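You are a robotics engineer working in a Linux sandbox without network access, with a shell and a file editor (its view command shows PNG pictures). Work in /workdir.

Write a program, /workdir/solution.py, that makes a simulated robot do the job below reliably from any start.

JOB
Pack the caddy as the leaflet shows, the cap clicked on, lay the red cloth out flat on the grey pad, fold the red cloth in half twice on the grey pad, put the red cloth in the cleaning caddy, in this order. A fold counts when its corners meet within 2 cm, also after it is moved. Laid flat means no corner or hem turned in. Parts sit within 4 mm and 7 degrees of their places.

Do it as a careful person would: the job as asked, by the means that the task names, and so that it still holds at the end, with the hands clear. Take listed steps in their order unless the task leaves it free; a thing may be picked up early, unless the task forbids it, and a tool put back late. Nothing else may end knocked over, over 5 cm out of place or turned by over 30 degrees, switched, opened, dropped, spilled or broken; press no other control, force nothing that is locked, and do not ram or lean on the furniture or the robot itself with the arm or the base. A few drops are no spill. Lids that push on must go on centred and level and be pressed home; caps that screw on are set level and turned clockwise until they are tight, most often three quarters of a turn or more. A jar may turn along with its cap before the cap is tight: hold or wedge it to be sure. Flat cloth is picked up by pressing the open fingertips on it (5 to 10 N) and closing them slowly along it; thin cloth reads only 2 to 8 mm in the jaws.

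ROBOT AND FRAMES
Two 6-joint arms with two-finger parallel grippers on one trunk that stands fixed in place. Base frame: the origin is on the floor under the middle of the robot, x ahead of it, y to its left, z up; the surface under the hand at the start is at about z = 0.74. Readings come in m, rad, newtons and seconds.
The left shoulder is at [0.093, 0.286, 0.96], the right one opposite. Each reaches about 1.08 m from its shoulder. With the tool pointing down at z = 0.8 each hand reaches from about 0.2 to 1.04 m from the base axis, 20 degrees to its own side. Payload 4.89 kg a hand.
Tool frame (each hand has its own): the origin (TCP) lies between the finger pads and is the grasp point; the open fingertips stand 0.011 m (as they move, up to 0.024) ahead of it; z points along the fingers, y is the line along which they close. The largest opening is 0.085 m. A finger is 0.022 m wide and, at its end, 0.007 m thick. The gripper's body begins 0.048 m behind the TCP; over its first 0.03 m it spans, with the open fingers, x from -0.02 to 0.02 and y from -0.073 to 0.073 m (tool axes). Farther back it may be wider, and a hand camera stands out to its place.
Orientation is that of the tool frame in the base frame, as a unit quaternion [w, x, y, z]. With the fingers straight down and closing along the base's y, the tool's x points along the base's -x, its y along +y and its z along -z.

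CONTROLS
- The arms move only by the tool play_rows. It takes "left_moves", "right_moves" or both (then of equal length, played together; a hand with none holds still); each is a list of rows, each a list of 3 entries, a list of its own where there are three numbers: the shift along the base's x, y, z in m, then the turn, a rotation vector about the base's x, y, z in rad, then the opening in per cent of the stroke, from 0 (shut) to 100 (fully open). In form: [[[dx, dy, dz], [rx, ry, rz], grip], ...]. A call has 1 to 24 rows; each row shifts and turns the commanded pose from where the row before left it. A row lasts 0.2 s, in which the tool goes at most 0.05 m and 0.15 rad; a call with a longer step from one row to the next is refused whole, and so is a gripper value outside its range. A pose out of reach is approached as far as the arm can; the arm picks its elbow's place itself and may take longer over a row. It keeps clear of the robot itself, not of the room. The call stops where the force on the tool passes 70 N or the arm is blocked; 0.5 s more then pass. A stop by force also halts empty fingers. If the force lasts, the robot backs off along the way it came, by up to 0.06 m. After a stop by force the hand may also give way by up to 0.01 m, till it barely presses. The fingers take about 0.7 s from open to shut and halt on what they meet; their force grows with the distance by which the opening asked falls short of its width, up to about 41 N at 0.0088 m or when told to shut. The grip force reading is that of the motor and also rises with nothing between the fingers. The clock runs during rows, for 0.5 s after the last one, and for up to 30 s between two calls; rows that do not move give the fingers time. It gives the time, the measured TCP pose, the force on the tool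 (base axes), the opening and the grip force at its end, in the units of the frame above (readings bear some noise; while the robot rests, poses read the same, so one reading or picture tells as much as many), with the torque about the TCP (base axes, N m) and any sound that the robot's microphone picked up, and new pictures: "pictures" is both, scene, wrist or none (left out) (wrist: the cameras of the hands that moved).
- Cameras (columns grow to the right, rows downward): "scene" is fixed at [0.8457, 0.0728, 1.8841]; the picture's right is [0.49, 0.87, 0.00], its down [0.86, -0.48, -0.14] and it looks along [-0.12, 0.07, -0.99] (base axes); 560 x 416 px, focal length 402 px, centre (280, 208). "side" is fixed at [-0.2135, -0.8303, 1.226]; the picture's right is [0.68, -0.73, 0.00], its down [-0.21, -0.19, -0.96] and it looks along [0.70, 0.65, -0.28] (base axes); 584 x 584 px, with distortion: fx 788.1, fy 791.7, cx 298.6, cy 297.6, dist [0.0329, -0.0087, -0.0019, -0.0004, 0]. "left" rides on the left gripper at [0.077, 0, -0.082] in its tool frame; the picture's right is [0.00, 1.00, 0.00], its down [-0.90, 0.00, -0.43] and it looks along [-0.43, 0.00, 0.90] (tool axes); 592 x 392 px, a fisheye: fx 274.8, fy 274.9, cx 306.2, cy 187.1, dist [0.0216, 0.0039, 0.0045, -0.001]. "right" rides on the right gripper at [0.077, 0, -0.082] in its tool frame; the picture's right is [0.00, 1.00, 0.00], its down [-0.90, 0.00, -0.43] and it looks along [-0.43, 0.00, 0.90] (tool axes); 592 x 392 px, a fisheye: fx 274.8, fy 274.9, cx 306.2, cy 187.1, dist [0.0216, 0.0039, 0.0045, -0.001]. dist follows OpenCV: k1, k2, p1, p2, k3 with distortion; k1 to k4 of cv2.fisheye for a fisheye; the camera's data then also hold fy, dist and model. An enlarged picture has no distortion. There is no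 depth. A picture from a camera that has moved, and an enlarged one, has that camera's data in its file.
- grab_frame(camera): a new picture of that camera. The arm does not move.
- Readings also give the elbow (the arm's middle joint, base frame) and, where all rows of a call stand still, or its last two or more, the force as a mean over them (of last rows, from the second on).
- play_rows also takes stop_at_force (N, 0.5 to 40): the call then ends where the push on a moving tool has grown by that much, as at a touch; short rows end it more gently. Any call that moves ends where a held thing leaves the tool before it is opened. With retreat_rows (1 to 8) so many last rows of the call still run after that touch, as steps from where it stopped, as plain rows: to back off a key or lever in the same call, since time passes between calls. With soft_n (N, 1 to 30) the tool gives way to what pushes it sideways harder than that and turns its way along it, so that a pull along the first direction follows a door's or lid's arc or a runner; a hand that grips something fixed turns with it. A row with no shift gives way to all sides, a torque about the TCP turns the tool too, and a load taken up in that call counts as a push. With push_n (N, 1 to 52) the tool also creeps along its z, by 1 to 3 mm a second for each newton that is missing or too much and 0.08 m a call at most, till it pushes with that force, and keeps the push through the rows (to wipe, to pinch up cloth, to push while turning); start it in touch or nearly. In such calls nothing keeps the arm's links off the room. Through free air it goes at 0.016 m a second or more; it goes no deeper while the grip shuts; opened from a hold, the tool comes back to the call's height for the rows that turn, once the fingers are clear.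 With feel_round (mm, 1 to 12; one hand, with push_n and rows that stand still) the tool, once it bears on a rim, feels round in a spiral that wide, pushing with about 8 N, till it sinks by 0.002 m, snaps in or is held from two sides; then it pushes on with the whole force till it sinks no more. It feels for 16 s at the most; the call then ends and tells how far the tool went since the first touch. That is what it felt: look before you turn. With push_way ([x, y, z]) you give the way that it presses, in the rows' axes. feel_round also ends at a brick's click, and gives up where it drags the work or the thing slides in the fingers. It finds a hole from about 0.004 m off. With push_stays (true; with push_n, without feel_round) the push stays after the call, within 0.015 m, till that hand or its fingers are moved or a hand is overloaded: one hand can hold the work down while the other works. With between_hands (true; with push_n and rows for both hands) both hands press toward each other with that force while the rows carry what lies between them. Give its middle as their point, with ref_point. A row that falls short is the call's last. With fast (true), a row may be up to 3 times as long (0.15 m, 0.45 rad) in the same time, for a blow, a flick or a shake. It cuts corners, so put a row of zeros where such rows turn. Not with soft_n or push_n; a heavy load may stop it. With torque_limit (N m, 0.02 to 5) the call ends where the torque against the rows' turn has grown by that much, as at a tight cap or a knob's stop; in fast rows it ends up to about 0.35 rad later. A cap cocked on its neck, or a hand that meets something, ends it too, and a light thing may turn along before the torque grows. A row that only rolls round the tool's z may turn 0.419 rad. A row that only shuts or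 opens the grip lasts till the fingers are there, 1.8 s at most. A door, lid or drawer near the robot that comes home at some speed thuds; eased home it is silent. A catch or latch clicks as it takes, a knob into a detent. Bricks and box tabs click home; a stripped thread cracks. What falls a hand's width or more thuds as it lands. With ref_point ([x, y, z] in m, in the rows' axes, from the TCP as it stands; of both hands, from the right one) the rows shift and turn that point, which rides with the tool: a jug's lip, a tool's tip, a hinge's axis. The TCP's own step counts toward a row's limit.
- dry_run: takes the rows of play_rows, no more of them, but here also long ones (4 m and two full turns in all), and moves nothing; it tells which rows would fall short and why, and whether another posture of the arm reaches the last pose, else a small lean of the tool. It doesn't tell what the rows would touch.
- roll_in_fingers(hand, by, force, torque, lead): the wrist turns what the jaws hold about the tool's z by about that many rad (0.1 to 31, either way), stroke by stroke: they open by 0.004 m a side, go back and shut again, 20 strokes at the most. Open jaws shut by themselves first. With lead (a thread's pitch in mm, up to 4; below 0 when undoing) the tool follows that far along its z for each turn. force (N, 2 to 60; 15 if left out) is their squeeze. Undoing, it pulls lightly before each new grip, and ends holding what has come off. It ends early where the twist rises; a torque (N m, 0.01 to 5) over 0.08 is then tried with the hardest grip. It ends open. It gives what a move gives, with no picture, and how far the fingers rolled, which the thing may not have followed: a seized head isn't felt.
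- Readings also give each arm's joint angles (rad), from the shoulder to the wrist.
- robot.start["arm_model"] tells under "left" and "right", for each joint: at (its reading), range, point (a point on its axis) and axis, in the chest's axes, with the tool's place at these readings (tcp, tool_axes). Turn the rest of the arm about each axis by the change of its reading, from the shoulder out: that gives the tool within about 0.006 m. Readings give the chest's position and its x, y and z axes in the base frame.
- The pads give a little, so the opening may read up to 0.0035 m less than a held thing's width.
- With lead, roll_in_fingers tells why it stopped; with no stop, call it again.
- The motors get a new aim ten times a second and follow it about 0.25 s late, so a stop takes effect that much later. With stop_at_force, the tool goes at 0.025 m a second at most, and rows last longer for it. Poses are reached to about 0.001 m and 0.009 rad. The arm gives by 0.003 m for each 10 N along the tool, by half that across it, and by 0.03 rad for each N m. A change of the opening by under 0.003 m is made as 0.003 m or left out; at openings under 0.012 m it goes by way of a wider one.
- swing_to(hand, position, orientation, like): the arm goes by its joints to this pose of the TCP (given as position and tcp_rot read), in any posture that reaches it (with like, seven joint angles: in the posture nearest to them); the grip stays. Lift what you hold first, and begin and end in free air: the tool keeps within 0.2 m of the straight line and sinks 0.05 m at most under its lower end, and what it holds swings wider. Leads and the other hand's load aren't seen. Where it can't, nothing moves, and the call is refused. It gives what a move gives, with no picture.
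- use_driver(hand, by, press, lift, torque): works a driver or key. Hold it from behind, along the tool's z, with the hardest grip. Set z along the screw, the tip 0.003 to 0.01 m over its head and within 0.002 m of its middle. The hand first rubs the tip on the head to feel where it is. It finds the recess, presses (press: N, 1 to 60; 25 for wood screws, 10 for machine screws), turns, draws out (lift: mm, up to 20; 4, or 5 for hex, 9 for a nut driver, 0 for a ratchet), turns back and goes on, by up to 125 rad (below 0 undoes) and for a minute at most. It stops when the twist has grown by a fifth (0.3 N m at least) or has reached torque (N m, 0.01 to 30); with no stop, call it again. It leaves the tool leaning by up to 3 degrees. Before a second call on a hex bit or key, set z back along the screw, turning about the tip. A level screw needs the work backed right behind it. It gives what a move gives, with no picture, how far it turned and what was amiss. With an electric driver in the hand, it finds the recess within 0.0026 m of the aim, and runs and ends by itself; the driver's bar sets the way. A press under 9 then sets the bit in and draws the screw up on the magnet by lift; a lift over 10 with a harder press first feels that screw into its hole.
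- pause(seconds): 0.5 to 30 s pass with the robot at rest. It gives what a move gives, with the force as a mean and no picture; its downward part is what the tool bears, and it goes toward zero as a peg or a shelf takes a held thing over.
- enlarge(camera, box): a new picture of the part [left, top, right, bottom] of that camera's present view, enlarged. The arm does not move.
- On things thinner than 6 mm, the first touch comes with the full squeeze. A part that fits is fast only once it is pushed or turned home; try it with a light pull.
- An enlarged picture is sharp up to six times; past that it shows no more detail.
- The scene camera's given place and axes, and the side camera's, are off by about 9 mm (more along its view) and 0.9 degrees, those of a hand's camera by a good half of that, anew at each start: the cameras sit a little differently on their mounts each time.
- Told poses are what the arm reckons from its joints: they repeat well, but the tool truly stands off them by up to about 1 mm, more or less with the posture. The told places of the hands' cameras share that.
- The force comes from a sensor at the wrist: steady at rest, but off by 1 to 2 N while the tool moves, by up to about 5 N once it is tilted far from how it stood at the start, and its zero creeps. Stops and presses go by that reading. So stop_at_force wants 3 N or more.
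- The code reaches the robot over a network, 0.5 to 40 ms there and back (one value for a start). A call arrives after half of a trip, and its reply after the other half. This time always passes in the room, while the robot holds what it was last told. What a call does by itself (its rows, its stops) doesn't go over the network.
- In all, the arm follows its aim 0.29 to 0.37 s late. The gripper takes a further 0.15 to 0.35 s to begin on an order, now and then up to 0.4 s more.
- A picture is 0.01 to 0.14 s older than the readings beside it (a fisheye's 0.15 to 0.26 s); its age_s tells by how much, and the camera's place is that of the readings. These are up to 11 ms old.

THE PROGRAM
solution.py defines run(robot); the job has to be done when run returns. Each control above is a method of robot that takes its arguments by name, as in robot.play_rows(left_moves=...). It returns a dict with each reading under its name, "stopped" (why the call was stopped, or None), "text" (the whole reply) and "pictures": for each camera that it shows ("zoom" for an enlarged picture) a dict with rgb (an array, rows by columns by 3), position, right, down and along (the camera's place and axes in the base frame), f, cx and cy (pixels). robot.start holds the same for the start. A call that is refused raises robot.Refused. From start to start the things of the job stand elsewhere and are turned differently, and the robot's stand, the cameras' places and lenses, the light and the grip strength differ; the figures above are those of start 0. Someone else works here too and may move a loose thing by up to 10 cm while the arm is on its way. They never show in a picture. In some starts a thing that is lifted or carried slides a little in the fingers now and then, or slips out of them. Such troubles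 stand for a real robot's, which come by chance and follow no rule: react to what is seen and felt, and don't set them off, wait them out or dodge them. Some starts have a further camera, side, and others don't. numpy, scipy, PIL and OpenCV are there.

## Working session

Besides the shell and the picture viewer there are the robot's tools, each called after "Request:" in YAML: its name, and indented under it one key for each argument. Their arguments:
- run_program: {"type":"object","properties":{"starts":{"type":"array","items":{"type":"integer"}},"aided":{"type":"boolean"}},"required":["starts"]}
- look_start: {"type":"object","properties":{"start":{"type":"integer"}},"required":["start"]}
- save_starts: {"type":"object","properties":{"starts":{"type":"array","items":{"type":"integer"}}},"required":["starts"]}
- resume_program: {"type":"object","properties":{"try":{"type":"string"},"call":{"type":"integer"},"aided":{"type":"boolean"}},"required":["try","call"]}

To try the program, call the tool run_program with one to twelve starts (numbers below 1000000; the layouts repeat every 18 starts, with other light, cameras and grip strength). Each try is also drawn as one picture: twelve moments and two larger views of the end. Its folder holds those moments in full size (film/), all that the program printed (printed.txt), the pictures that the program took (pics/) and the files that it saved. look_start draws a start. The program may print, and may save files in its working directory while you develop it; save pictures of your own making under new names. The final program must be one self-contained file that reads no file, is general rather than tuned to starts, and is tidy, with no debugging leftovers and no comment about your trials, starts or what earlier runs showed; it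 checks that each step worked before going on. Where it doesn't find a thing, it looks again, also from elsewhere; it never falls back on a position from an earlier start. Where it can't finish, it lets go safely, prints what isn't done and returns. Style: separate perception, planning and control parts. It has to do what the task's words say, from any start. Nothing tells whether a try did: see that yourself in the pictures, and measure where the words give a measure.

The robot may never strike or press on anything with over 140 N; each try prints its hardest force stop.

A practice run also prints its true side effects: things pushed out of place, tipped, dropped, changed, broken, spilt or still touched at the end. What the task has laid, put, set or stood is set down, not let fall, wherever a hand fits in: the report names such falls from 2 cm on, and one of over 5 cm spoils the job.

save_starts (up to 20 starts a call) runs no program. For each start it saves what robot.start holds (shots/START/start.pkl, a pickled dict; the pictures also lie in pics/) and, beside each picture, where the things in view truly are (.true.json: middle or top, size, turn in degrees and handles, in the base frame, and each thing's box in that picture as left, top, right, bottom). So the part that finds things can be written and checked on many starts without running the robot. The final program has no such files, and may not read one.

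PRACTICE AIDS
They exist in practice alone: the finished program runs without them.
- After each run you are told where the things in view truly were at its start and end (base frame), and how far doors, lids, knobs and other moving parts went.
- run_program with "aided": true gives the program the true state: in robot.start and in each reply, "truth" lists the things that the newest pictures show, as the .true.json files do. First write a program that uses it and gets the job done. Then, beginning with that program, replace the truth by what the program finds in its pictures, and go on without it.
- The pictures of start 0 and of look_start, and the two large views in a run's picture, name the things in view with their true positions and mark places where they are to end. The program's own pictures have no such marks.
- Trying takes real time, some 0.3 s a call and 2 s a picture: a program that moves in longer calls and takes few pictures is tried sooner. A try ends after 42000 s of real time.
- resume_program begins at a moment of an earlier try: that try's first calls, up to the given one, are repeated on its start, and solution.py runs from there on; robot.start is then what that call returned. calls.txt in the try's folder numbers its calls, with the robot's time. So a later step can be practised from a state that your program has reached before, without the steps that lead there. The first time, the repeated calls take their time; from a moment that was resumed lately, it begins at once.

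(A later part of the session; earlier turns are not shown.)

```bash
cd /workdir/dev; cat src/60_holds.py
```

```text
# ======================================================================================
# Planning: pinches of the cloth, and the ways along which it is carried
# ======================================================================================

SIDES = {"left": 1.0, "right": -1.0}
PINCH_GAP, PINCH_HOVER = 0.042, 0.04
STRADDLE_GAP, FOUR_DEEP = 0.082, 0.0027
P = dict(rel1=(0.045, -0.003), rel2=(0.04, 0.012), bite=0.07, aside=0.038)  #D


class Hold:
    """Where a hand's shut fingertips are, the hand's yaw, and its tilt as a rotation vector.

    draw is how far the hand goes along its closing line while the jaws shut on the cloth.
    """

    def __init__(self, point, yaw, tilt=(0.0, 0.0, 0.0), draw=0.0):
        self.p, self.yaw, self.tilt, self.draw = np.array(point, float), yaw, np.array(tilt, float), draw

    @classmethod
    def of(cls, pose):
        axis = np.cross(-UP, pose.R[:, 2])
        tilt = unit(axis) * math.atan2(np.linalg.norm(axis), -pose.R[2, 2])
        hold = cls(pose.p, bearing(-(turn(-tilt) @ pose.R)[:, 0]), tilt)
        return hold.shifted(pose.p - hold.pose().p)

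    @property
    def line(self):
        return heading(self.yaw + math.pi / 2)

    def at(self, point):
        return Hold(point, self.yaw, self.tilt, self.draw)

    def shifted(self, shift):
        return self.at(self.p + shift)

    def tilted(self, tilt):
        return Hold(self.p, self.yaw, self.tilt + tilt, self.draw)

    def opened(self):
        return self.shifted(-self.draw * self.line)

    def toward(self, other, part):
        return Hold(self.p + part * (other.p - self.p), self.yaw + part * (other.yaw - self.yaw),
                    self.tilt + part * (other.tilt - self.tilt), other.draw)

    def pose(self, gap=0.0):
        """The tool's pose, with the lowest edge of its fingertips at the hold's height."""
        R = turn(self.tilt) @ tool_axes(self.yaw)
        dip = 0.009 * abs(R[2, 0]) + (gap / 2 + 0.003) * abs(R[2, 1])
        return Pose(self.p - finger_reach(gap) * R[:, 2] + dip * UP, R)


def shifted(holds, shift):
    return {hand: hold.shifted(shift) for hand, hold in holds.items()}


def middle_of(holds):
    return np.mean([hold.p for hold in holds.values()], axis=0)


def inward(holds):
    """For each hand the level direction toward the other; none for a hand that works alone."""
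    return {hand: unit(at_height(middle_of(holds) - hold.p, 0.0)) for hand, hold in holds.items()}


def spanned(holds, span):
    """Two holds, this far apart about their middle."""
    return {h: holds[h].at(middle_of(holds) - span / 2 * way) for h, way in inward(holds).items()}


def course(start, end, count, rise=1.0):
    """Holds from start to end, two hands as if joined by a rod; a rise over 1 changes height late."""
    first, last = middle_of(start), middle_of(end)

    def hold(hand, t):
        a, b = (start[hand].p - first)[:2], (end[hand].p - last)[:2]
        arm = (1 - t) * np.linalg.norm(a) + t * np.linalg.norm(b)
        point = first + t * (last - first) + arm * heading(bearing(a) + t * wrap(bearing(b) - bearing(a)))
        return start[hand].toward(end[hand], t).at(at_height(point, start[hand].toward(end[hand], t ** rise).p[2]))

    return [{hand: hold(hand, t) for hand in start} for t in np.arange(1, count + 1) / count]


class Pinch:
    """Where the open fingers are set, the heading along which they close, and the price of a lean.

    The hand keeps the tilt lean all the way; it has the tilt slope only while it takes hold.
    """

    def __init__(self, point, line, cost=0.0, upright=3.0, lean=np.zeros(3), slope=np.zeros(3)):
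        self.p, self.line, self.cost, self.upright, self.lean, self.slope = point, line, cost, upright, lean, slope


class Grab:
    """One or two places by which to lift the cloth, each with the pinches that would do there.

    The cloth lies toward body from them; unseen is how much of the held hem may lie beyond them unseen.
    A pinch leaves a pleat, which falls open if it is let go over the table's edge: that is to drape.
    """

    def __init__(self, places, body=None, unseen=0.0, drape=False):
        self.places, self.body, self.unseen, self.drape = places, body, unseen, drape


def hem_grab(sheet, hem):
    """Holds near the ends of a hem, best with the fingers closing across it."""
    places = []
    for along, end in ((0.03, 1.0), (hem.length - 0.03, -1.0)):
        point, out = hem.at(along)
        places.append([Pinch(point - inset * out, bearing(out) + end * skew, cost)
                       for inset, skew, cost in ((0.029, 0.0, 0.0), (0.029, math.pi / 4, 3.0),
                                                 (0.032, -math.pi / 4, 4.0), (0.016, math.pi / 2, 5.0))])
    return Grab(places, np.cross(UP, unit(places[1][0].p - places[0][0].p)),
                max(CLOTH_SIDE - hem.length, 0.0), hem.length > 0.22 and sheet.share > 0.38)


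def tip_grab(sheet, tips):
    """Holds just inside tips of the outline, with both fingers on the cloth; None if there is no room."""
    middle, places = sheet.outline.mean(0), []
    for tip in tips:
        inside = unit(np.mean([p for p in sheet.outline if np.linalg.norm(p - tip) < 0.06], axis=0) - tip)
        pinches = [Pinch(tip + inset * inside, bearing(inside) + skew, 40 * inset)
                   for inset in (0.03, 0.04, 0.055) for skew in np.array([0, 2, 1, -1]) * math.pi / 4]
        places.append([pinch for pinch in pinches if sheet.depth(
            pinch.p + np.outer([0.025, 0.0, -0.025], heading(pinch.line))).min() > 0.002][:5])
    body = np.cross(UP, unit(tips[-1] - tips[0]))
    return Grab(places, body * math.copysign(1.0, body @ (middle - tips[0]))) if all(places) else None


class Opener:
    """Chooses by what to lift the cloth so that it opens, from how it lies and what the last lifts gave.

    Hems that face the favoured way come first; a corner that is known to lie on top comes before all.
    """

    def __init__(self, favoured=np.zeros(3), corner=None):
        self.favoured, self.corner = favoured, corner
        self.shunned, self.best, self.stalls = None, 0.0, 0

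    def promise(self, hem, quad):
        """Of cloth that is all but flat, and so has a quad, the hems at its bluntest corners promise most."""
        if quad:
            return np.square(quad.blunt) @ (cdist(quad.corners, hem.line).min(1) < 0.09)
        return hem.merit + 0.07 * hem.at(hem.length / 2)[1] @ self.favoured

    def grabs(self, sheet, quad):
        """By a hem, else by the cloth's two ends, else by one corner; in another order once it stalls."""
        self.stalls = self.stalls + 1 if sheet.share < self.best + 0.03 else 0
        self.best = max(self.best - 0.03, sheet.share)
        hems = sorted(sheet.hems(), key=lambda hem: -self.promise(hem, quad))
        long = [hem for hem in hems if hem.merit > 0.08 and hem.length > 0.16]
        short = [hem for hem in hems if hem not in long and hem.merit > 0.055 and hem.length > 0.12]
        tips = sheet.tips(self.shunned)
        grabs = [tip_grab(sheet, [tip]) for tip in tips
                 if self.corner is not None and np.linalg.norm(tip - self.corner) < 0.05]
        grabs += [hem_grab(sheet, hem) for hem in long + short]
        grabs += [tip_grab(sheet, sheet.ends())] if sheet.share < 0.7 else []
        grabs = list(filter(None, grabs + [tip_grab(sheet, [tip]) for tip in tips[:2]]))
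        patience = 5 if long and long[0].length > 0.26 and not quad else 2
        first = max(self.stalls - patience, 0) % max(len(grabs), 1)
        return grabs[first:] + grabs[:first]

    def note(self, holds, doubled):
        """Takes in where the hands have laid the cloth down, and which of them held it doubled."""
        self.corner, self.favoured = None, np.zeros(3)
        if len(holds) == 1:
            self.shunned, self.best, self.stalls = middle_of(holds), 0.0, 0
        elif len(doubled) == 1:
            self.favoured = inward(holds)[doubled[0]]


class Carry:
    """A plan for the cloth: the holds at which it is pinched and let go, and the way it is laid."""

    def __init__(self, cost, start, end, way):
        self.cost, self.start, self.end, self.way = cost, start, end, way

    def hanging(self, holds, back, height):
        """Upright holds this far short of the given ones, and this much higher."""
        return {h: hold.shifted(height * UP - back * self.way).tilted(-hold.tilt) for h, hold in holds.items()}

    def aloft(self, holds, height=0.335):
        """The holds from which the whole hanging cloth is laid."""
        return self.hanging(holds, 0.31, height)

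    def level(self):
        """The holds at the start, tilted only as they are at the end."""
        return {h: Hold(hold.p, hold.yaw, self.end[h].tilt @ turn(UP * (self.end[h].yaw - hold.yaw)), hold.draw)
                for h, hold in self.start.items()}

    def leaning(self, holds, angle):
        """The holds with the wrists ahead of the fingertips by this angle."""
        return {h: hold.tilted(angle * np.cross(UP, self.way)) for h, hold in holds.items()}


class ClothPlanner:
    """Finds postures in which the hands hold the cloth, clear of the room and of each other."""

    def __init__(self, arms, room):
        self.arms, self.room = arms, room
        self.boxes = Boxes(room.boxes(cloth=False))

    def options(self, hand, hold, level, upright):
        """(cost, hold, balls) for each lean that the hand can take; level keeps both fingertips down."""
        arm, options = self.arms[hand], []
        axes = [(0.0, hold.line)] + ([] if level else [(1.5, heading(hold.yaw))])
        for (cost, axis), lean in itertools.product(axes, np.arange(-0.72, 0.73, 0.09)):
            leaning = hold.tilted(lean * axis)
            shut, wide = leaning.pose(), leaning.opened().pose(PINCH_GAP)
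            if arm.reaches(shut, 0.012) and arm.reaches(wide.raised(PINCH_HOVER), 0.008):
                free = self.boxes.gap(arm.balls(wide, PINCH_GAP))
                if free > 0.004:
                    options.append((cost + upright * lean ** 2 + 40 * max(0.015 - free, 0.0), leaning,
                                    arm.balls(shut, 0.02)))
        return sorted(options, key=lambda option: option[0])

    @staticmethod
    def together(options):
        """The cheapest of the hands' options that leave room for each other: its cost and holds."""
        for choice in sorted(itertools.product(*options.values()), key=lambda c: sum(o[0] for o in c)):
            if len(choice) == 1 or ball_gap(choice[0][2], choice[1][2]) > 0.012:
                return sum(o[0] for o in choice), {h: o[1] for h, o in zip(options, choice)}
        return np.inf, None

    def carries(self, pinches, motion, way, cost=0.0):
        """The cheapest ways to pinch the cloth and to let it go after a motion, which is a Pose."""
        swing, choices = bearing(motion.R[:, 0]), {}
        steady = (inward({hand: options[0] for hand, options in pinches.items()}) if len(pinches) > 1
                  else dict.fromkeys(pinches, -way @ motion.R))
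        for hand in pinches:
            arm, choices[hand] = self.arms[hand], []
            for pinch, side in itertools.product(pinches[hand], (1, -1)):
                start = Hold(pinch.p, pinch.line + side * math.pi / 2, pinch.lean + pinch.slope)
                start.draw = PINCH_GAP / 2 * start.line @ steady[hand]
                start.p += start.draw * start.line
                end = Hold(motion.apply(start.p), start.yaw + swing, motion.R @ pinch.lean, start.draw)
                roll = arm.roll(start.pose()) - swing + wrap(arm.outward(end.p) - arm.outward(start.p))
                if abs(roll) < arm.roll_limit - 0.3:
                    first, last = (self.options(hand, hold, hold is start, pinch.upright) for hold in (start, end))
                    if first and last:
                        choices[hand].append((pinch.cost + first[0][0] + last[0][0], pinch.cost, first, last))
        carries = []
        for choice in sorted(itertools.product(*choices.values()), key=lambda c: sum(o[0] for o in c)):
            if len(carries) > 2 and sum(o[0] for o in choice) > min(c.cost for c in carries) - cost:
                break
            a, start = self.together({h: o[2] for h, o in zip(choices, choice)})
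            b, end = self.together({h: o[3] for h, o in zip(choices, choice)}) if start else (a, None)
            if end:
                carries.append(Carry(cost + a + b + sum(o[1] for o in choice), start, end, way))
        return carries

    def feasible(self, carries, steps):
        """The cheapest carry for which the hands can follow the holds that steps(carry) gives."""
        return next((carry for carry in sorted(carries, key=lambda c: c.cost)[:12]
                     if all(map(self.allows, steps(carry)))), None)

    def allows(self, holds, gap=0.0):
        try:
            return bool(self.poses(holds, gap))
        except Trouble:
            return False

    def spreading(self, grab):
        """How to lift the cloth by a grab and lay it toward the robot, with the same face up if possible."""
        pad, points = self.room.pad, np.array([place[0].p for place in grab.places])
        goal = pad.apply([-0.13 - min(grab.unseen / 4, 0.025), 0.005 + min(grab.unseen / 2, 0.055), 0.002])
        way = -pad.R[:, 0]
        for body in (grab.body, -grab.body):
            swing = wrap(bearing(-way) - bearing(body))
            if abs(swing) < 2.0:
                R = turn(UP * swing)
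                order = 1 if (R @ (points[0] - points[1])) @ pad.R[:, 1] > 0 else -1
                carry = self.feasible(
                    self.carries(dict(zip(HANDS, grab.places[::order])), Pose(goal - R @ points.mean(0), R), way),
                    lambda c: course(c.start, c.aloft(c.end), 10, 0.5) + course(c.aloft(c.end), c.end, 6)
                    + [self.beyond_brink(c.end, 0.035)])
                if carry:
                    carry.flip = body is not grab.body  #D
                    return carry
        return None

    def beyond_brink(self, holds, distance):
        """The holds, shifted toward the robot till they are this far past the table's edge."""
        pad = self.room.pad
        return shifted(holds, -(pad.inverse().apply(middle_of(holds))[0] + self.room.brink + distance) * pad.R[:, 0])

    def sliding(self, quad, edge):
        """The holds by which the shut fingertips draw the cloth, by this edge, to the pad's middle."""
        out, sheet = quad.outs[edge], quad.sheet
        now = Pose(at_height(quad.midpoint(edge), self.room.pad.p[2]), turn(UP * bearing(out)))
        breadth = now.inverse().apply(sheet.outline)[:, 1]
        goal = self.room.pad @ Pose(np.zeros(3), turn(UP * edge * math.pi / 2))
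        motion = goal @ Pose([CLOTH_SIDE / 2, -(breadth.min() + breadth.max()) / 2, 0.0]) @ now.inverse()
        points = []
        for side in (1, -1):
            line = now.apply([[-0.022 - run, side * (quad.lengths[edge] / 2 - 0.035 - run / 2), 0.0]
                              for run in np.arange(0.0, 0.1, 0.005)])
            points.append(line[np.argmax(sheet.depth(line) > 0.016)])
        points.sort(key=lambda point: -point[1] - 0.3 * point[0])
        for order, yaw in itertools.product((1, -1), (0.0, 0.6, -0.6, 1.5)):
            start = {h: Hold(point, SIDES[h] * yaw) for h, point in zip(HANDS, points[::order])}
            end = {h: Hold(motion.apply(hold.p), hold.yaw + bearing(motion.R[:, 0])) for h, hold in start.items()}
            steps = [start] + course(start, end, 14)
            if all(map(self.allows, steps)):
                return steps
        raise Trouble("the hands have no room to slide the cloth")

    def hauling(self, grab):
        """How one hand lifts the cloth by a grab and trails it over the pad."""
        carries, pinches = [], grab.places[0]
        for hand, cost in (("left", 0.0), ("right", 1.0)):
            carries += self.carries({hand: pinches}, Pose(np.zeros(3)), np.zeros(3), cost)
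        return self.feasible(carries, lambda c: self.trailing(c.start))

    def trailing(self, holds):
        """The holds by which one hand takes the cloth aloft and lays it across the pad."""
        pad, (hand, hold), arms = self.room.pad, next(iter(holds.items())), self.arms
        last = pad.apply([-0.06, 0.27 if hand == "left" else 0.2, 0.006])
        first = pad.apply([0.05, -0.08, 0.42])
        high, end = ({hand: Hold(point, hold.yaw + arms[hand].outward(point) - arms[hand].outward(hold.p))}
                     for point in (first, last))
        up = {hand: hold.shifted(0.2 * UP).tilted(-hold.tilt)}
        return course(holds, up, 7) + course(up, high, 12, 0.6) + course(high, high, 2) + course(high, end, 22)

    def folding(self, quad, doubled):
        """How to lift the cloth by its middle line and lay it folded, its spine away from the robot.

        Cloth that is doubled already has its spine at edge 0, and is folded across that.
        """
        pad, carries = self.room.pad, []
        way, goal = pad.R[:, 0], pad.apply([np.clip(0.8 - pad.p[0], -0.012, 0.02), 0.012, 0.006])
        for edge in (1, 3) if doubled else range(4):
            sides = [(edge - 1) % 4, (edge + 1) % 4]
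            ends = np.array([quad.midpoint(side) for side in sides])
            middle, out, pinches = ends.mean(0), np.cross(unit(ends[1] - ends[0]), UP), []
            for end, side in zip(ends, sides):
                away = unit(end - middle)
                inset, lean, slope = ((0.017, 0.0, 0.0) if not doubled else
                                      (0.012, 0.14, 0.0) if side == 0 else (0.025, 0.14, 0.42))
                pinches.append([Pinch(end - inset * away, bearing(out), 0.0, 15.0 if doubled else 3.0,
                                      lean * np.cross(UP, away), slope * np.cross(UP, away))])
            swing = wrap(bearing(way) - bearing(out))
            if abs(swing) < 2.0:
                R = turn(UP * swing)
                for order in (1, -1):
                    carries += self.carries(dict(zip(HANDS, pinches[::order])), Pose(goal - R @ middle, R),
                                            way, abs(swing))
        return self.feasible(carries, lambda c: self.doubling(c, c.level())
                             + [shifted(c.leaning(c.end, 0.5), 0.05 * way)])

    def doubling(self, carry, holds):
        """The holds by which the pinched middle line rises, goes back and draws its flaps over the table's edge."""
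        up, end = shifted(carry.level(), 0.165 * UP), carry.leaning(carry.end, 0.5)
        back = shifted(self.beyond_brink(carry.end, 0.06), 0.16 * UP)
        low = shifted(back, -0.125 * UP)
        over = carry.leaning(shifted(low, 0.14 * carry.way - 0.012 * UP), 0.5)
        return (course(holds, up, 8) + course(up, back, 14) + course(back, low, 7)
                + course(low, over, 10) + course(over, end, 9))

    def stowing(self, quad, open_side):
        """Where the right hand's inner finger rests on the folded cloth, on the pad and in the tray."""
        caddy, out = self.room.caddy, quad.outs[0]
        way, aside = -caddy.R[:, 1], P["aside"] * open_side * UP
        start = at_height(quad.midpoint(0) - P["bite"] * out + np.cross(aside, out), self.room.pad.p[2])
        end = caddy.apply(Caddy.TRAY_MIDDLE) + 0.027 * way + 0.8 * np.cross(aside, way) + 0.005 * UP
        return Carry(0.0, {"right": Hold(start, bearing(out) + math.pi / 2)},
                     {"right": Hold(end, bearing(way) + math.pi / 2)}, way)

    @staticmethod
    def straddling(hold, gap):
        """The open hand with its inner finger on top of the four layers, and its outer one on the pad."""
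        slope = min(FOUR_DEEP / (gap + 0.007), 0.12)
        return (hold.shifted((FOUR_DEEP - slope * (gap + 0.007)) * UP - gap / 2 * hold.line)
                .tilted(slope * np.cross(hold.line, UP)).pose(gap))

    @staticmethod
    def ferrying(carry, holds):
        """The holds by which the folded cloth rises and goes over to the caddy."""
        up = {h: hold.shifted(0.135 * UP + 0.06 * hold.line).tilted(-hold.tilt) for h, hold in holds.items()}
        return course(holds, up, 12, 0.7) + course(up, carry.hanging(carry.end, 0.17, 0.125), 12)

    @staticmethod
    def bedding(carry, holds):
        """The holds by which the hanging folded cloth is drawn over the caddy's wall into the tray."""
        low, inside = carry.hanging(carry.end, 0.145, 0.085), carry.hanging(carry.end, 0.06, 0.04)
        return course(holds, low, 4) + course(low, inside, 8) + course(inside, carry.end, 7)

    def stroking(self, point, run):
        """The hold at which the right hand's shut fingertips can be set on a point and drawn along."""
        point, ahead = at_height(point, self.room.level_at(point)), self.room.caddy.R[:, 0]
        for lean, yaw in itertools.product((0.0, 0.2, 0.4), (0.0, 0.6, -0.6)):
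            holds = {"right": Hold(point, bearing(ahead) + yaw, lean * np.cross(ahead, UP))}
            if self.allows(holds) and self.allows(shifted(holds, run)):
                return holds
        raise Trouble("the hand has no room to smooth the cloth")

    def poses(self, holds, gap=0.0):
        """Poses for these holds, leaning as little more as reach and room demand."""
        for apart in np.arange(0.0, 0.7, 0.06):
            poses = {}
            for (hand, hold), way in zip(holds.items(), inward(holds).values()):
                arm = self.arms[hand]
                outward = np.cross(heading(arm.outward(hold.p)), UP)
                leaning = (hold.tilted(apart * np.cross(UP, -way) + lean * outward).pose(gap)
                           for lean in np.arange(0.0, 1.2, 0.03))
                poses[hand] = next((pose for pose in leaning if arm.reaches(pose, 0.005)), None)
                if poses[hand] is None:
                    raise Trouble("the %s hand does not reach where the cloth has to go" % hand)
            balls = [self.arms[h].balls(pose, gap) for h, pose in poses.items()]
            if min(map(self.boxes.gap, balls)) < 0.002:
                break
            if len(balls) == 1 or ball_gap(*balls) > 0.008:
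                return poses
        raise Trouble("the hands have no room to carry the cloth")

    def path(self, steps, gaps=0.0):
        """For each hand, the poses for a list of holds."""
        poses = [self.poses(holds, gap) for holds, gap in zip(steps, np.broadcast_to(gaps, len(steps)))]
        return {hand: [step[hand] for step in poses] for hand in poses[0]}
```

```bash
cd /workdir/dev; cat src/00_head.py src/10_geom.py src/40_cloth.py src/50_kin.py
```

```text
"""Pack the cleaning caddy, then spread, fold and stow the red cloth."""

import copy
import functools
import heapq
import itertools
import math

import cv2
import numpy as np
from scipy import ndimage
from scipy.spatial import ConvexHull
from scipy.spatial.distance import cdist
from scipy.spatial.transform import Rotation

HANDS = ("left", "right")
STROKE = 0.085
UP = np.array([0.0, 0.0, 1.0])


class Trouble(Exception):
    """A step cannot go on as planned."""


class Stopped(Trouble):
    """The robot ended a motion early."""
# ======================================================================================
# Geometry
# ======================================================================================

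def unit(v):
    v = np.asarray(v, float)
    return v / max(np.linalg.norm(v), 1e-12)


def turn(vector):
    """Rotation matrix of a rotation vector."""
    return cv2.Rodrigues(np.asarray(vector, float))[0]


def turn_between(a, b):
    """Rotation vector, in base axes, that takes orientation a to orientation b."""
    return Rotation.from_matrix(b @ a.T).as_rotvec()


def wrap(angle, period=2 * math.pi):
    return (angle + period / 2) % period - period / 2


def heading(angle):
    return np.array([math.cos(angle), math.sin(angle), 0.0])


def bearing(v):
    return math.atan2(v[1], v[0])


def at_height(point, z):
    return np.array([point[0], point[1], z], float)


def brick(x, y, z):
    return list(itertools.product(x, y, z))


def tool_axes(yaw=0.0, lean=0.0):
    """Fingers down and closing across the heading yaw, leaning toward it by lean."""
    return turn(UP * yaw) @ turn([0.0, -lean, 0.0]) @ np.diag([-1.0, 1.0, -1.0])


class Pose:
    """A position p and an orientation R."""

    def __init__(self, p, R=None):
        self.p = np.array(p, float)
        self.R = np.eye(3) if R is None else np.array(R, float)

    def __matmul__(self, other):
        return Pose(self.p + self.R @ other.p, self.R @ other.R)

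    def inverse(self):
        return Pose(-self.R.T @ self.p, self.R.T)

    def apply(self, points):
        return np.asarray(points, float) @ self.R.T + self.p

    def shifted(self, shift):
        return Pose(self.p + shift, self.R)

    def raised(self, height):
        return self.shifted(UP * height)

    def nudged(self, change):
        """Shifted by change[:3] and turned by change[3:], both in the parent's axes."""
        return Pose(self.p + change[:3], turn(change[3:6]) @ self.R)

    def toward(self, other, part):
        return Pose(self.p + part * (other.p - self.p),
                    turn(part * turn_between(self.R, other.R)) @ self.R)


class Box:
    """An obstacle; a round one is a cylinder about its own z."""

    def __init__(self, pose, size, is_round=False):
        self.pose, self.half, self.round = pose, np.array(size, float) / 2, is_round


class Boxes:
    """Several boxes, stacked so that many points are tested at once."""

    def __init__(self, boxes):
        self.p = np.reshape([b.pose.p for b in boxes], (-1, 3))
        self.R = np.reshape([b.pose.R for b in boxes], (-1, 3, 3))
        self.half = np.reshape([b.half for b in boxes], (-1, 3))
        self.round = np.array([b.round for b in boxes], bool)

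    def local(self, points):
        return (np.reshape(points, (1, -1, 3)) - self.p[:, None]) @ self.R

    def distances(self, points):
        """From each point to the nearest box; below zero inside."""
        local = np.abs(self.local(points))
        local[self.round, :, 0] = np.linalg.norm(local[self.round, :, :2], axis=-1)
        local[self.round, :, 1] = 0.0
        beyond = local - self.half[:, None]
        return (np.linalg.norm(np.maximum(beyond, 0), axis=-1)
                + np.minimum(beyond.max(-1), 0)).min(0, initial=1.0)

    def gap(self, balls):
        return float((self.distances(balls[:, :3]) - balls[:, 3]).min())

    def hide(self, eye, points):
        """Which of the points lie inside a box, or behind one as seen from the eye."""
        start = self.local(eye)
        way = self.local(points) - start
        way[np.abs(way) < 1e-9] = 1e-9
        a, b = ((side * self.half[:, None] - start) / way for side in (1, -1))
        enters, leaves = np.minimum(a, b).max(-1), np.maximum(a, b).min(-1)
        return ((enters < np.minimum(leaves, 1.0)) & (leaves > 0)).any(0)
# ======================================================================================
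# Perception: the cloth
# ======================================================================================

CLOTH_SIDE = 0.296
# With no, one and two folds: by how much a side may be short or long, and the outline uneven.
TOLERANCES = ((0.008, 0.012, 0.008), (0.008, 0.008, 0.008), (0.012, 0.01, 0.01))


def disc(radius):
    return cv2.getStructuringElement(cv2.MORPH_ELLIPSE, (2 * radius + 1,) * 2)


class Edge:
    """A stretch of the cloth's outline, with a point for each millimetre and the cloth on its left."""

    def __init__(self, line, merit=0.0):
        self.line, self.merit = line, merit
        self.length = Sheet.STEP * (len(line) - 1)

    def at(self, run):
        """The point this far along, and the way out of the cloth there."""
        index = int(np.clip(run / Sheet.STEP, 0, len(self.line) - 1))
        near = self.line[max(index - 22, 0):index + 23]
        return self.line[index], np.cross(unit(near[-1] - near[0]), UP)


class Sheet:
    """The cloth as one view shows it, laid onto a level plane; share is how much of it lies open."""

    STEP = 0.001

    def __init__(self, view, centre, size, table):
        self.plan = Plan(centre, size, self.STEP)
        self.rgb = cv2.GaussianBlur(self.plan.picture(view), (0, 0), 0.8)
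        self.colours = Colours(self.rgb)
        self.seen = self.plan.seen(view) & within(table, self.plan.points, -0.004)
        self.mask = self.segment()
        self.share = self.mask.sum() * (self.STEP / CLOTH_SIDE) ** 2
        self.outline = np.zeros((0, 3))
        if self.share:
            contour = cv2.findContours(self.mask, cv2.RETR_EXTERNAL, cv2.CHAIN_APPROX_NONE)[0][0]
            self.outline = self.evenly(self.plan.point(contour[:, 0]))

    def segment(self):
        """The checks that are red or pink, and the white ones among and beside them."""
        colours = self.colours
        pink = cv2.morphologyEx((colours.pink & self.seen).astype(np.uint8), cv2.MORPH_OPEN, disc(1))
        labels, count = ndimage.label(cv2.morphologyEx(pink, cv2.MORPH_CLOSE, disc(10)))
        sizes = np.bincount(labels.ravel(), minlength=2)[1:]
        if sizes.max() * self.STEP ** 2 < 0.001:
            return np.zeros_like(pink)
        core = ndimage.binary_fill_holes(labels == 1 + sizes.argmax()).astype(np.uint8)
        weight = (core & pink).astype(np.float32)
        red = self.rgb[..., 0]
        usual = cv2.blur(red * weight, (61, 61)) / (cv2.blur(weight, (61, 61)) + 1e-6)
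        white = ((red > 0.72 * usual) & (colours.redness > -0.1) & ~colours.wood & ~colours.yellow
                 & (cv2.dilate(core, disc(22)) > 0) & self.seen)
        mask = cv2.morphologyEx((white | (weight > 0)).astype(np.uint8), cv2.MORPH_OPEN, disc(1))
        mask = cv2.morphologyEx(mask | cv2.erode(core, disc(5)), cv2.MORPH_CLOSE, disc(2))
        labels, _ = ndimage.label(mask)
        return ndimage.binary_fill_holes(
            labels == 1 + np.bincount(labels.ravel())[1:].argmax()).astype(np.uint8)

    def evenly(self, points):
        """A closed line, smoothed, counterclockwise and with a point for each millimetre."""
        points = ndimage.gaussian_filter1d(points, 1.2, axis=0, mode="wrap")
        if np.cross(points - points.mean(0), np.roll(points, -1, 0) - points)[:, 2].sum() < 0:
            points = points[::-1]
        points = np.vstack([points, points[:1]])
        run = np.append(0.0, np.cumsum(np.linalg.norm(np.diff(points, axis=0), axis=1)))
        return np.column_stack([np.interp(np.arange(0, run[-1], self.STEP), run, c) for c in points.T])

    def bends(self, reach=16):
        """By how much the outline turns left round each of its points."""
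        line = self.outline
        ahead, behind = np.roll(line, -reach, 0) - line, line - np.roll(line, reach, 0)
        return np.arctan2(np.cross(behind, ahead)[:, 2], (behind * ahead).sum(1))

    def alignment(self):
        """0 to 1 for each point of the outline: how well the checks run along it, as at a hem."""
        line = ndimage.gaussian_filter1d(self.outline, 6, axis=0, mode="wrap")
        inward = np.cross(UP, np.roll(line, -1, 0) - np.roll(line, 1, 0))
        inward /= np.linalg.norm(inward, axis=1, keepdims=True)
        cells = self.plan.cell(line[:, None] + np.arange(0.003, 0.0245, self.STEP)[:, None] * inward[:, None])
        strip = cv2.remap(self.colours.redness.astype(np.float32), *np.float32(cells.transpose(2, 0, 1)),
                          cv2.INTER_LINEAR)

        def along(values):
            return ndimage.uniform_filter1d(values, 43, axis=0, mode="wrap")

        base = along(strip).mean(1) ** 2
        stripes = along(strip).var(1) * np.maximum(along(strip.mean(1) ** 2) - base, 0.0)
        return 2 * np.sqrt(stripes) / (along((strip ** 2).mean(1)) - base + 1e-9)

    def hems(self):
        """Stretches of the outline that are hems rather than folds, the best first."""
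        count, bends = len(self.outline), self.bends()
        peaks = (bends == ndimage.maximum_filter1d(bends, 21, mode="wrap")) & (bends > 0.55)
        worth = np.clip(self.alignment() - 0.55, -0.2, 0.25) / 0.25
        worth[peaks & (bends > 1.15) | (bends < -1.0)] = -count
        line, peaks, hems = np.vstack([self.outline] * 3), np.flatnonzero(np.tile(peaks, 3)), []
        first, size = np.meshgrid(np.arange(count, 2 * count, 2), np.arange(60, min(300, count // 2), 2))
        early, late = line[first + 30] - line[first], line[first + size] - line[first + size - 30]
        least = 0.7 if self.share > 0.35 else 0.15
        straight = (early * late).sum(-1) > least * (early ** 2).sum(-1)
        while first.size:
            total = np.cumsum(np.tile(worth, 3))
            merits = np.where(straight, total[first + size] - total[first - 1], 0.0)
            if merits.max() < 25:
                break
            a, b = first.flat[merits.argmax()], (first + size).flat[merits.argmax()]
            worth[np.arange(a, b) % count] = -count
            a = min(peaks[(peaks > a - 36) & (peaks < a + 10)], key=lambda i: abs(i - a), default=a)
            b = min(peaks[(peaks < b + 36) & (peaks > b - 10)], key=lambda i: abs(i - b), default=b)
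            hems.append(Edge(line[a:b + 1], self.STEP * merits.max()))
        return hems

    def tips(self, shunned=None):
        """Where the outline juts out; first what looks like a corner and is far from the shunned point."""
        bends, aligned = self.bends(25), self.alignment()
        peaks = np.flatnonzero((bends == ndimage.maximum_filter1d(bends, 41, mode="wrap")) & (bends > 0.5))
        scores = np.minimum(bends, 1.6) + np.roll(aligned, 28) + np.roll(aligned, -28)
        if shunned is not None:
            scores += 10 * np.linalg.norm(self.outline - shunned, axis=1)
        return self.outline[peaks[np.argsort(-scores[peaks])]]

    def ends(self):
        """The two points of the outline that lie farthest apart."""
        points = self.outline[::3]
        return points[list(np.unravel_index(cdist(points, points).argmax(), (len(points),) * 2))]

    def reach(self, point, way):
        """How far the outline reaches this way, over a hand's breadth round the line through a point."""
        along, across = (self.outline - point) @ way, (self.outline - point) @ np.cross(UP, way)
        near = along[(np.abs(across) < 0.018) & (np.abs(along) < 0.05)]
        return near.mean() if len(near) else math.inf

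    def depth(self, points):
        """How far inside the outline the points lie; below zero outside."""
        cells = np.clip(self.plan.cell(points).round().astype(int), 0, len(self.mask) - 1)
        return (np.where(self.mask[cells[:, 1], cells[:, 0]] > 0, 1.0, -1.0)
                * cdist(np.asarray(points)[:, :2], self.outline[:, :2]).min(1))


class Quad:
    """Four straight edges fitted to a sheet's outline; edge i runs from corner i to the next."""

    def __init__(self, sheet):
        self.sheet, line = sheet, sheet.outline
        middle, _, angle = cv2.minAreaRect((1000 * line[:, :2]).astype(np.float32))
        middle = at_height(np.array(middle) / 1000, sheet.plan.z)
        self.outs, offsets = [], []
        for quarter in range(4):
            out = heading(wrap(math.radians(angle), math.pi / 2) + quarter * math.pi / 2)
            depth, across = (line - middle) @ out, (line - middle) @ np.cross(UP, out)
            near = (depth > 0.6 * depth.max()) & (np.abs(across) < 0.85 * np.abs(across).max())
            depth, across, weights = depth[near], across[near], np.ones(near.sum())
            for scale in (0.008, 0.004, 0.002, 0.002):
                slope, offset = np.polyfit(across, depth, 1, w=weights)
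                inside = offset + slope * across - depth
                weights = 1 / (1 + (inside / np.where(inside > 0, scale, 2 * scale)) ** 2)
            self.outs.append(unit(out - slope * np.cross(UP, out)))
            offsets.append(self.outs[-1] @ (middle + offset * out))
        self.corners = np.array([at_height(np.linalg.solve(
            [self.outs[i - 1][:2], self.outs[i][:2]], [offsets[i - 1], offsets[i]]), middle[2])
            for i in range(4)])
        self.middle = self.corners.mean(0)
        self.lengths = np.linalg.norm(np.roll(self.corners, -1, 0) - self.corners, axis=1)
        self.blunt = cdist(self.corners, line).min(1)
        inside = np.array(offsets) - line @ np.transpose(self.outs)
        self.dents = np.array([inside[inside.argmin(1) == i, i].max(initial=0.0) for i in range(4)])
        self.bulge = -inside.min()

    def midpoint(self, edge):
        return (self.corners[edge] + self.corners[(edge + 1) % 4]) / 2

    def flaw(self, folds):
        """Why this is not the whole cloth, lying neatly with so many folds and a spine at edge 0; None if it is."""
        wanted = CLOTH_SIDE / np.array([1 + (folds > 1), 1 + (folds > 0)] * 2)
        under, over, ragged = TOLERANCES[folds]
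        if (wanted - self.lengths).max() > under or (self.lengths - wanted).max() > over:
            return "its sides measure %s mm" % np.round(1000 * self.lengths).astype(int).tolist()
        if max(self.dents.max(), self.bulge, self.blunt.max() - 0.003) > ragged:
            return "its outline is ragged"
        return None
# ======================================================================================
# Planning: what the arms reach and what they would touch
# ======================================================================================

def finger_reach(gap):
    """How far the fingertips stand ahead of the TCP at this opening."""
    return 0.024 - 0.013 * (min(gap, STROKE) / STROKE) ** 2.4


@functools.lru_cache(maxsize=64)
def hand_balls(gap):
    """Balls (x, y, z, radius) that fill the gripper and its camera, in tool axes."""
    tip, side = finger_reach(gap), gap / 2
    balls = [(0.0, 0.0, z, 0.041) for z in (-0.095, -0.13, -0.17, -0.21, -0.25)]
    balls += [(0.084, 0.0, -0.095, 0.024), (0.055, 0.0, -0.11, 0.014), (-0.04, 0.0, -0.085, 0.02),
              (0.0, 0.0, -0.068, 0.022)]
    for y in (1, -1):
        for x in (0.006, -0.006):
            balls += [(x, y * (side + 0.004), tip - back, 0.005) for back in (0.005, 0.014)]
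        balls += [(0.0, y * (side + 0.007), tip - 0.03, 0.012),
                  (0.0, y * (side + 0.014), tip - 0.05, 0.017),
                  (0.0, y * (0.034 + side * 0.5), -0.055, 0.02),
                  (0.0, y * 0.048, -0.08, 0.022)]
    return np.array(balls)


def placed_balls(tool, gap):
    balls = hand_balls(round(gap, 3))
    return np.column_stack([tool.apply(balls[:, :3]), balls[:, 3]])


def ball_gap(a, b):
    """The least free distance between two sets of balls."""
    if not len(a) or not len(b):
        return 1.0
    return float((cdist(a[:, :3], b[:, :3]) - a[:, 3:] - b[:, 3]).min())


class ArmModel:
    """Closed-form posture of one arm for a tool pose, with the elbow up."""

    def __init__(self, model, chest):
        point, axis = np.array(model["point"]), np.array(model["axis"])
        across = unit(axis[1])
        in_plane = np.eye(3) - np.outer(across, across)
        self.base = chest + point[0]
        self.offset = (point[5] - point[0]) @ across
        self.upper = np.linalg.norm(in_plane @ (point[3] - point[1]))
        self.fore = np.linalg.norm(in_plane @ (point[4] - point[3]))
        self.link = abs((point[6] - point[5]) @ unit(axis[5]))
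        self.hand = abs((np.array(model["tcp"]) - point[5]) @ unit(axis[6]))
        self.roll_limit = model["range"][6][1]

    def wrist(self, pose):
        """The wrist's place, its link's direction, the axis across the arm, the forearm's end."""
        ax, ay, az = pose.R[:, 2]
        wrist = pose.p - self.hand * pose.R[:, 2] - self.base
        radius = max(math.hypot(wrist[0], wrist[1]), abs(self.offset) + 1e-3)
        swing = bearing(wrist) - math.asin(self.offset / radius)
        cx, cy = -math.sin(swing), math.cos(swing)
        link = np.array([-az * cy, az * cx, ax * cy - ay * cx])
        across = np.array([cx, cy, 0.0])
        return wrist, link, across, wrist - self.link * unit(link) - self.offset * across

    def posture(self, pose):
        """Spare length of the arm (m), roll of the wrist, its bend off the singular pose."""
        _, link, _, joint = self.wrist(pose)
        roll = math.atan2(link @ pose.R[:, 1], -link @ pose.R[:, 0])
        return self.upper + self.fore - np.linalg.norm(joint), roll, np.linalg.norm(link)

    def roll(self, pose):
        return self.posture(pose)[1]

    def reaches(self, pose, spare=0.012):
        left, roll, bend = self.posture(pose)
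        return spare < left < 0.55 and abs(roll) < self.roll_limit - 0.05 and bend > 0.35

    def balls(self, pose, gap):
        """Balls that fill the hand, the wrist and the arm."""
        wrist, link, across, joint = self.wrist(pose)
        link = unit(link)
        span = min(np.linalg.norm(joint), self.upper + self.fore - 1e-6)
        along = (span ** 2 + self.upper ** 2 - self.fore ** 2) / (2 * span)
        elbow = unit(joint) * along + np.cross(unit(joint), across) * math.sqrt(
            max(self.upper ** 2 - along ** 2, 0.0))
        inward = self.offset * across
        bend = wrist - self.link * link
        links = ((wrist, bend - 0.02 * link, 0.042, 4), (bend, joint - 0.15 * inward, 0.042, 5),
                 (joint, elbow, 0.045, 9), (elbow, elbow + inward * 1.1, 0.062, 4),
                 (elbow + inward, inward, 0.06, 7))
        parts = [np.column_stack([np.linspace(a, b, n) + self.base, np.full(n, r)])
                 for a, b, r, n in links]
        return np.vstack([placed_balls(pose, gap)] + parts)

    def rolled(self, point, along, roll):
        """The pose at this point, with the fingers along this direction and the wrist at this roll."""
        link = unit(self.wrist(Pose(point, np.column_stack([along] * 3)))[1])
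        x = -math.cos(roll) * link - math.sin(roll) * np.cross(along, link)
        return Pose(point, np.column_stack([x, np.cross(along, x), along]))

    def drawn_in(self, pose, least=0.0):
        """The pose, shifted toward the arm's base by that much or as far as it takes to reach it."""
        spare, roll, _ = self.posture(pose)
        if spare > 0.006 and not least:
            return pose
        inward = unit(at_height(self.base - pose.p, 0.0))
        for shift in np.arange(least, 0.5, 0.01):
            near = self.rolled(pose.p + shift * inward, pose.R[:, 2], roll)
            if self.posture(near)[0] > 0.006:
                break
        return near

    def outward(self, point):
        """The heading in which the hand points when the arm stretches to this point."""
        away = np.asarray(point)[:2] - self.base[:2]
        return bearing(away) - 0.5 * math.asin(self.offset / np.linalg.norm(away))

    def easy_pose(self, point, yaw=None, least=0.0, spare=0.02):
        """The most upright pose at this point that the arm reaches."""
        yaw = self.outward(point) if yaw is None else yaw
        for lean in np.arange(least, 1.45, 0.03):
            pose = Pose(point, tool_axes(yaw, lean))
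            if self.reaches(pose, spare):
                return pose
        return None
```

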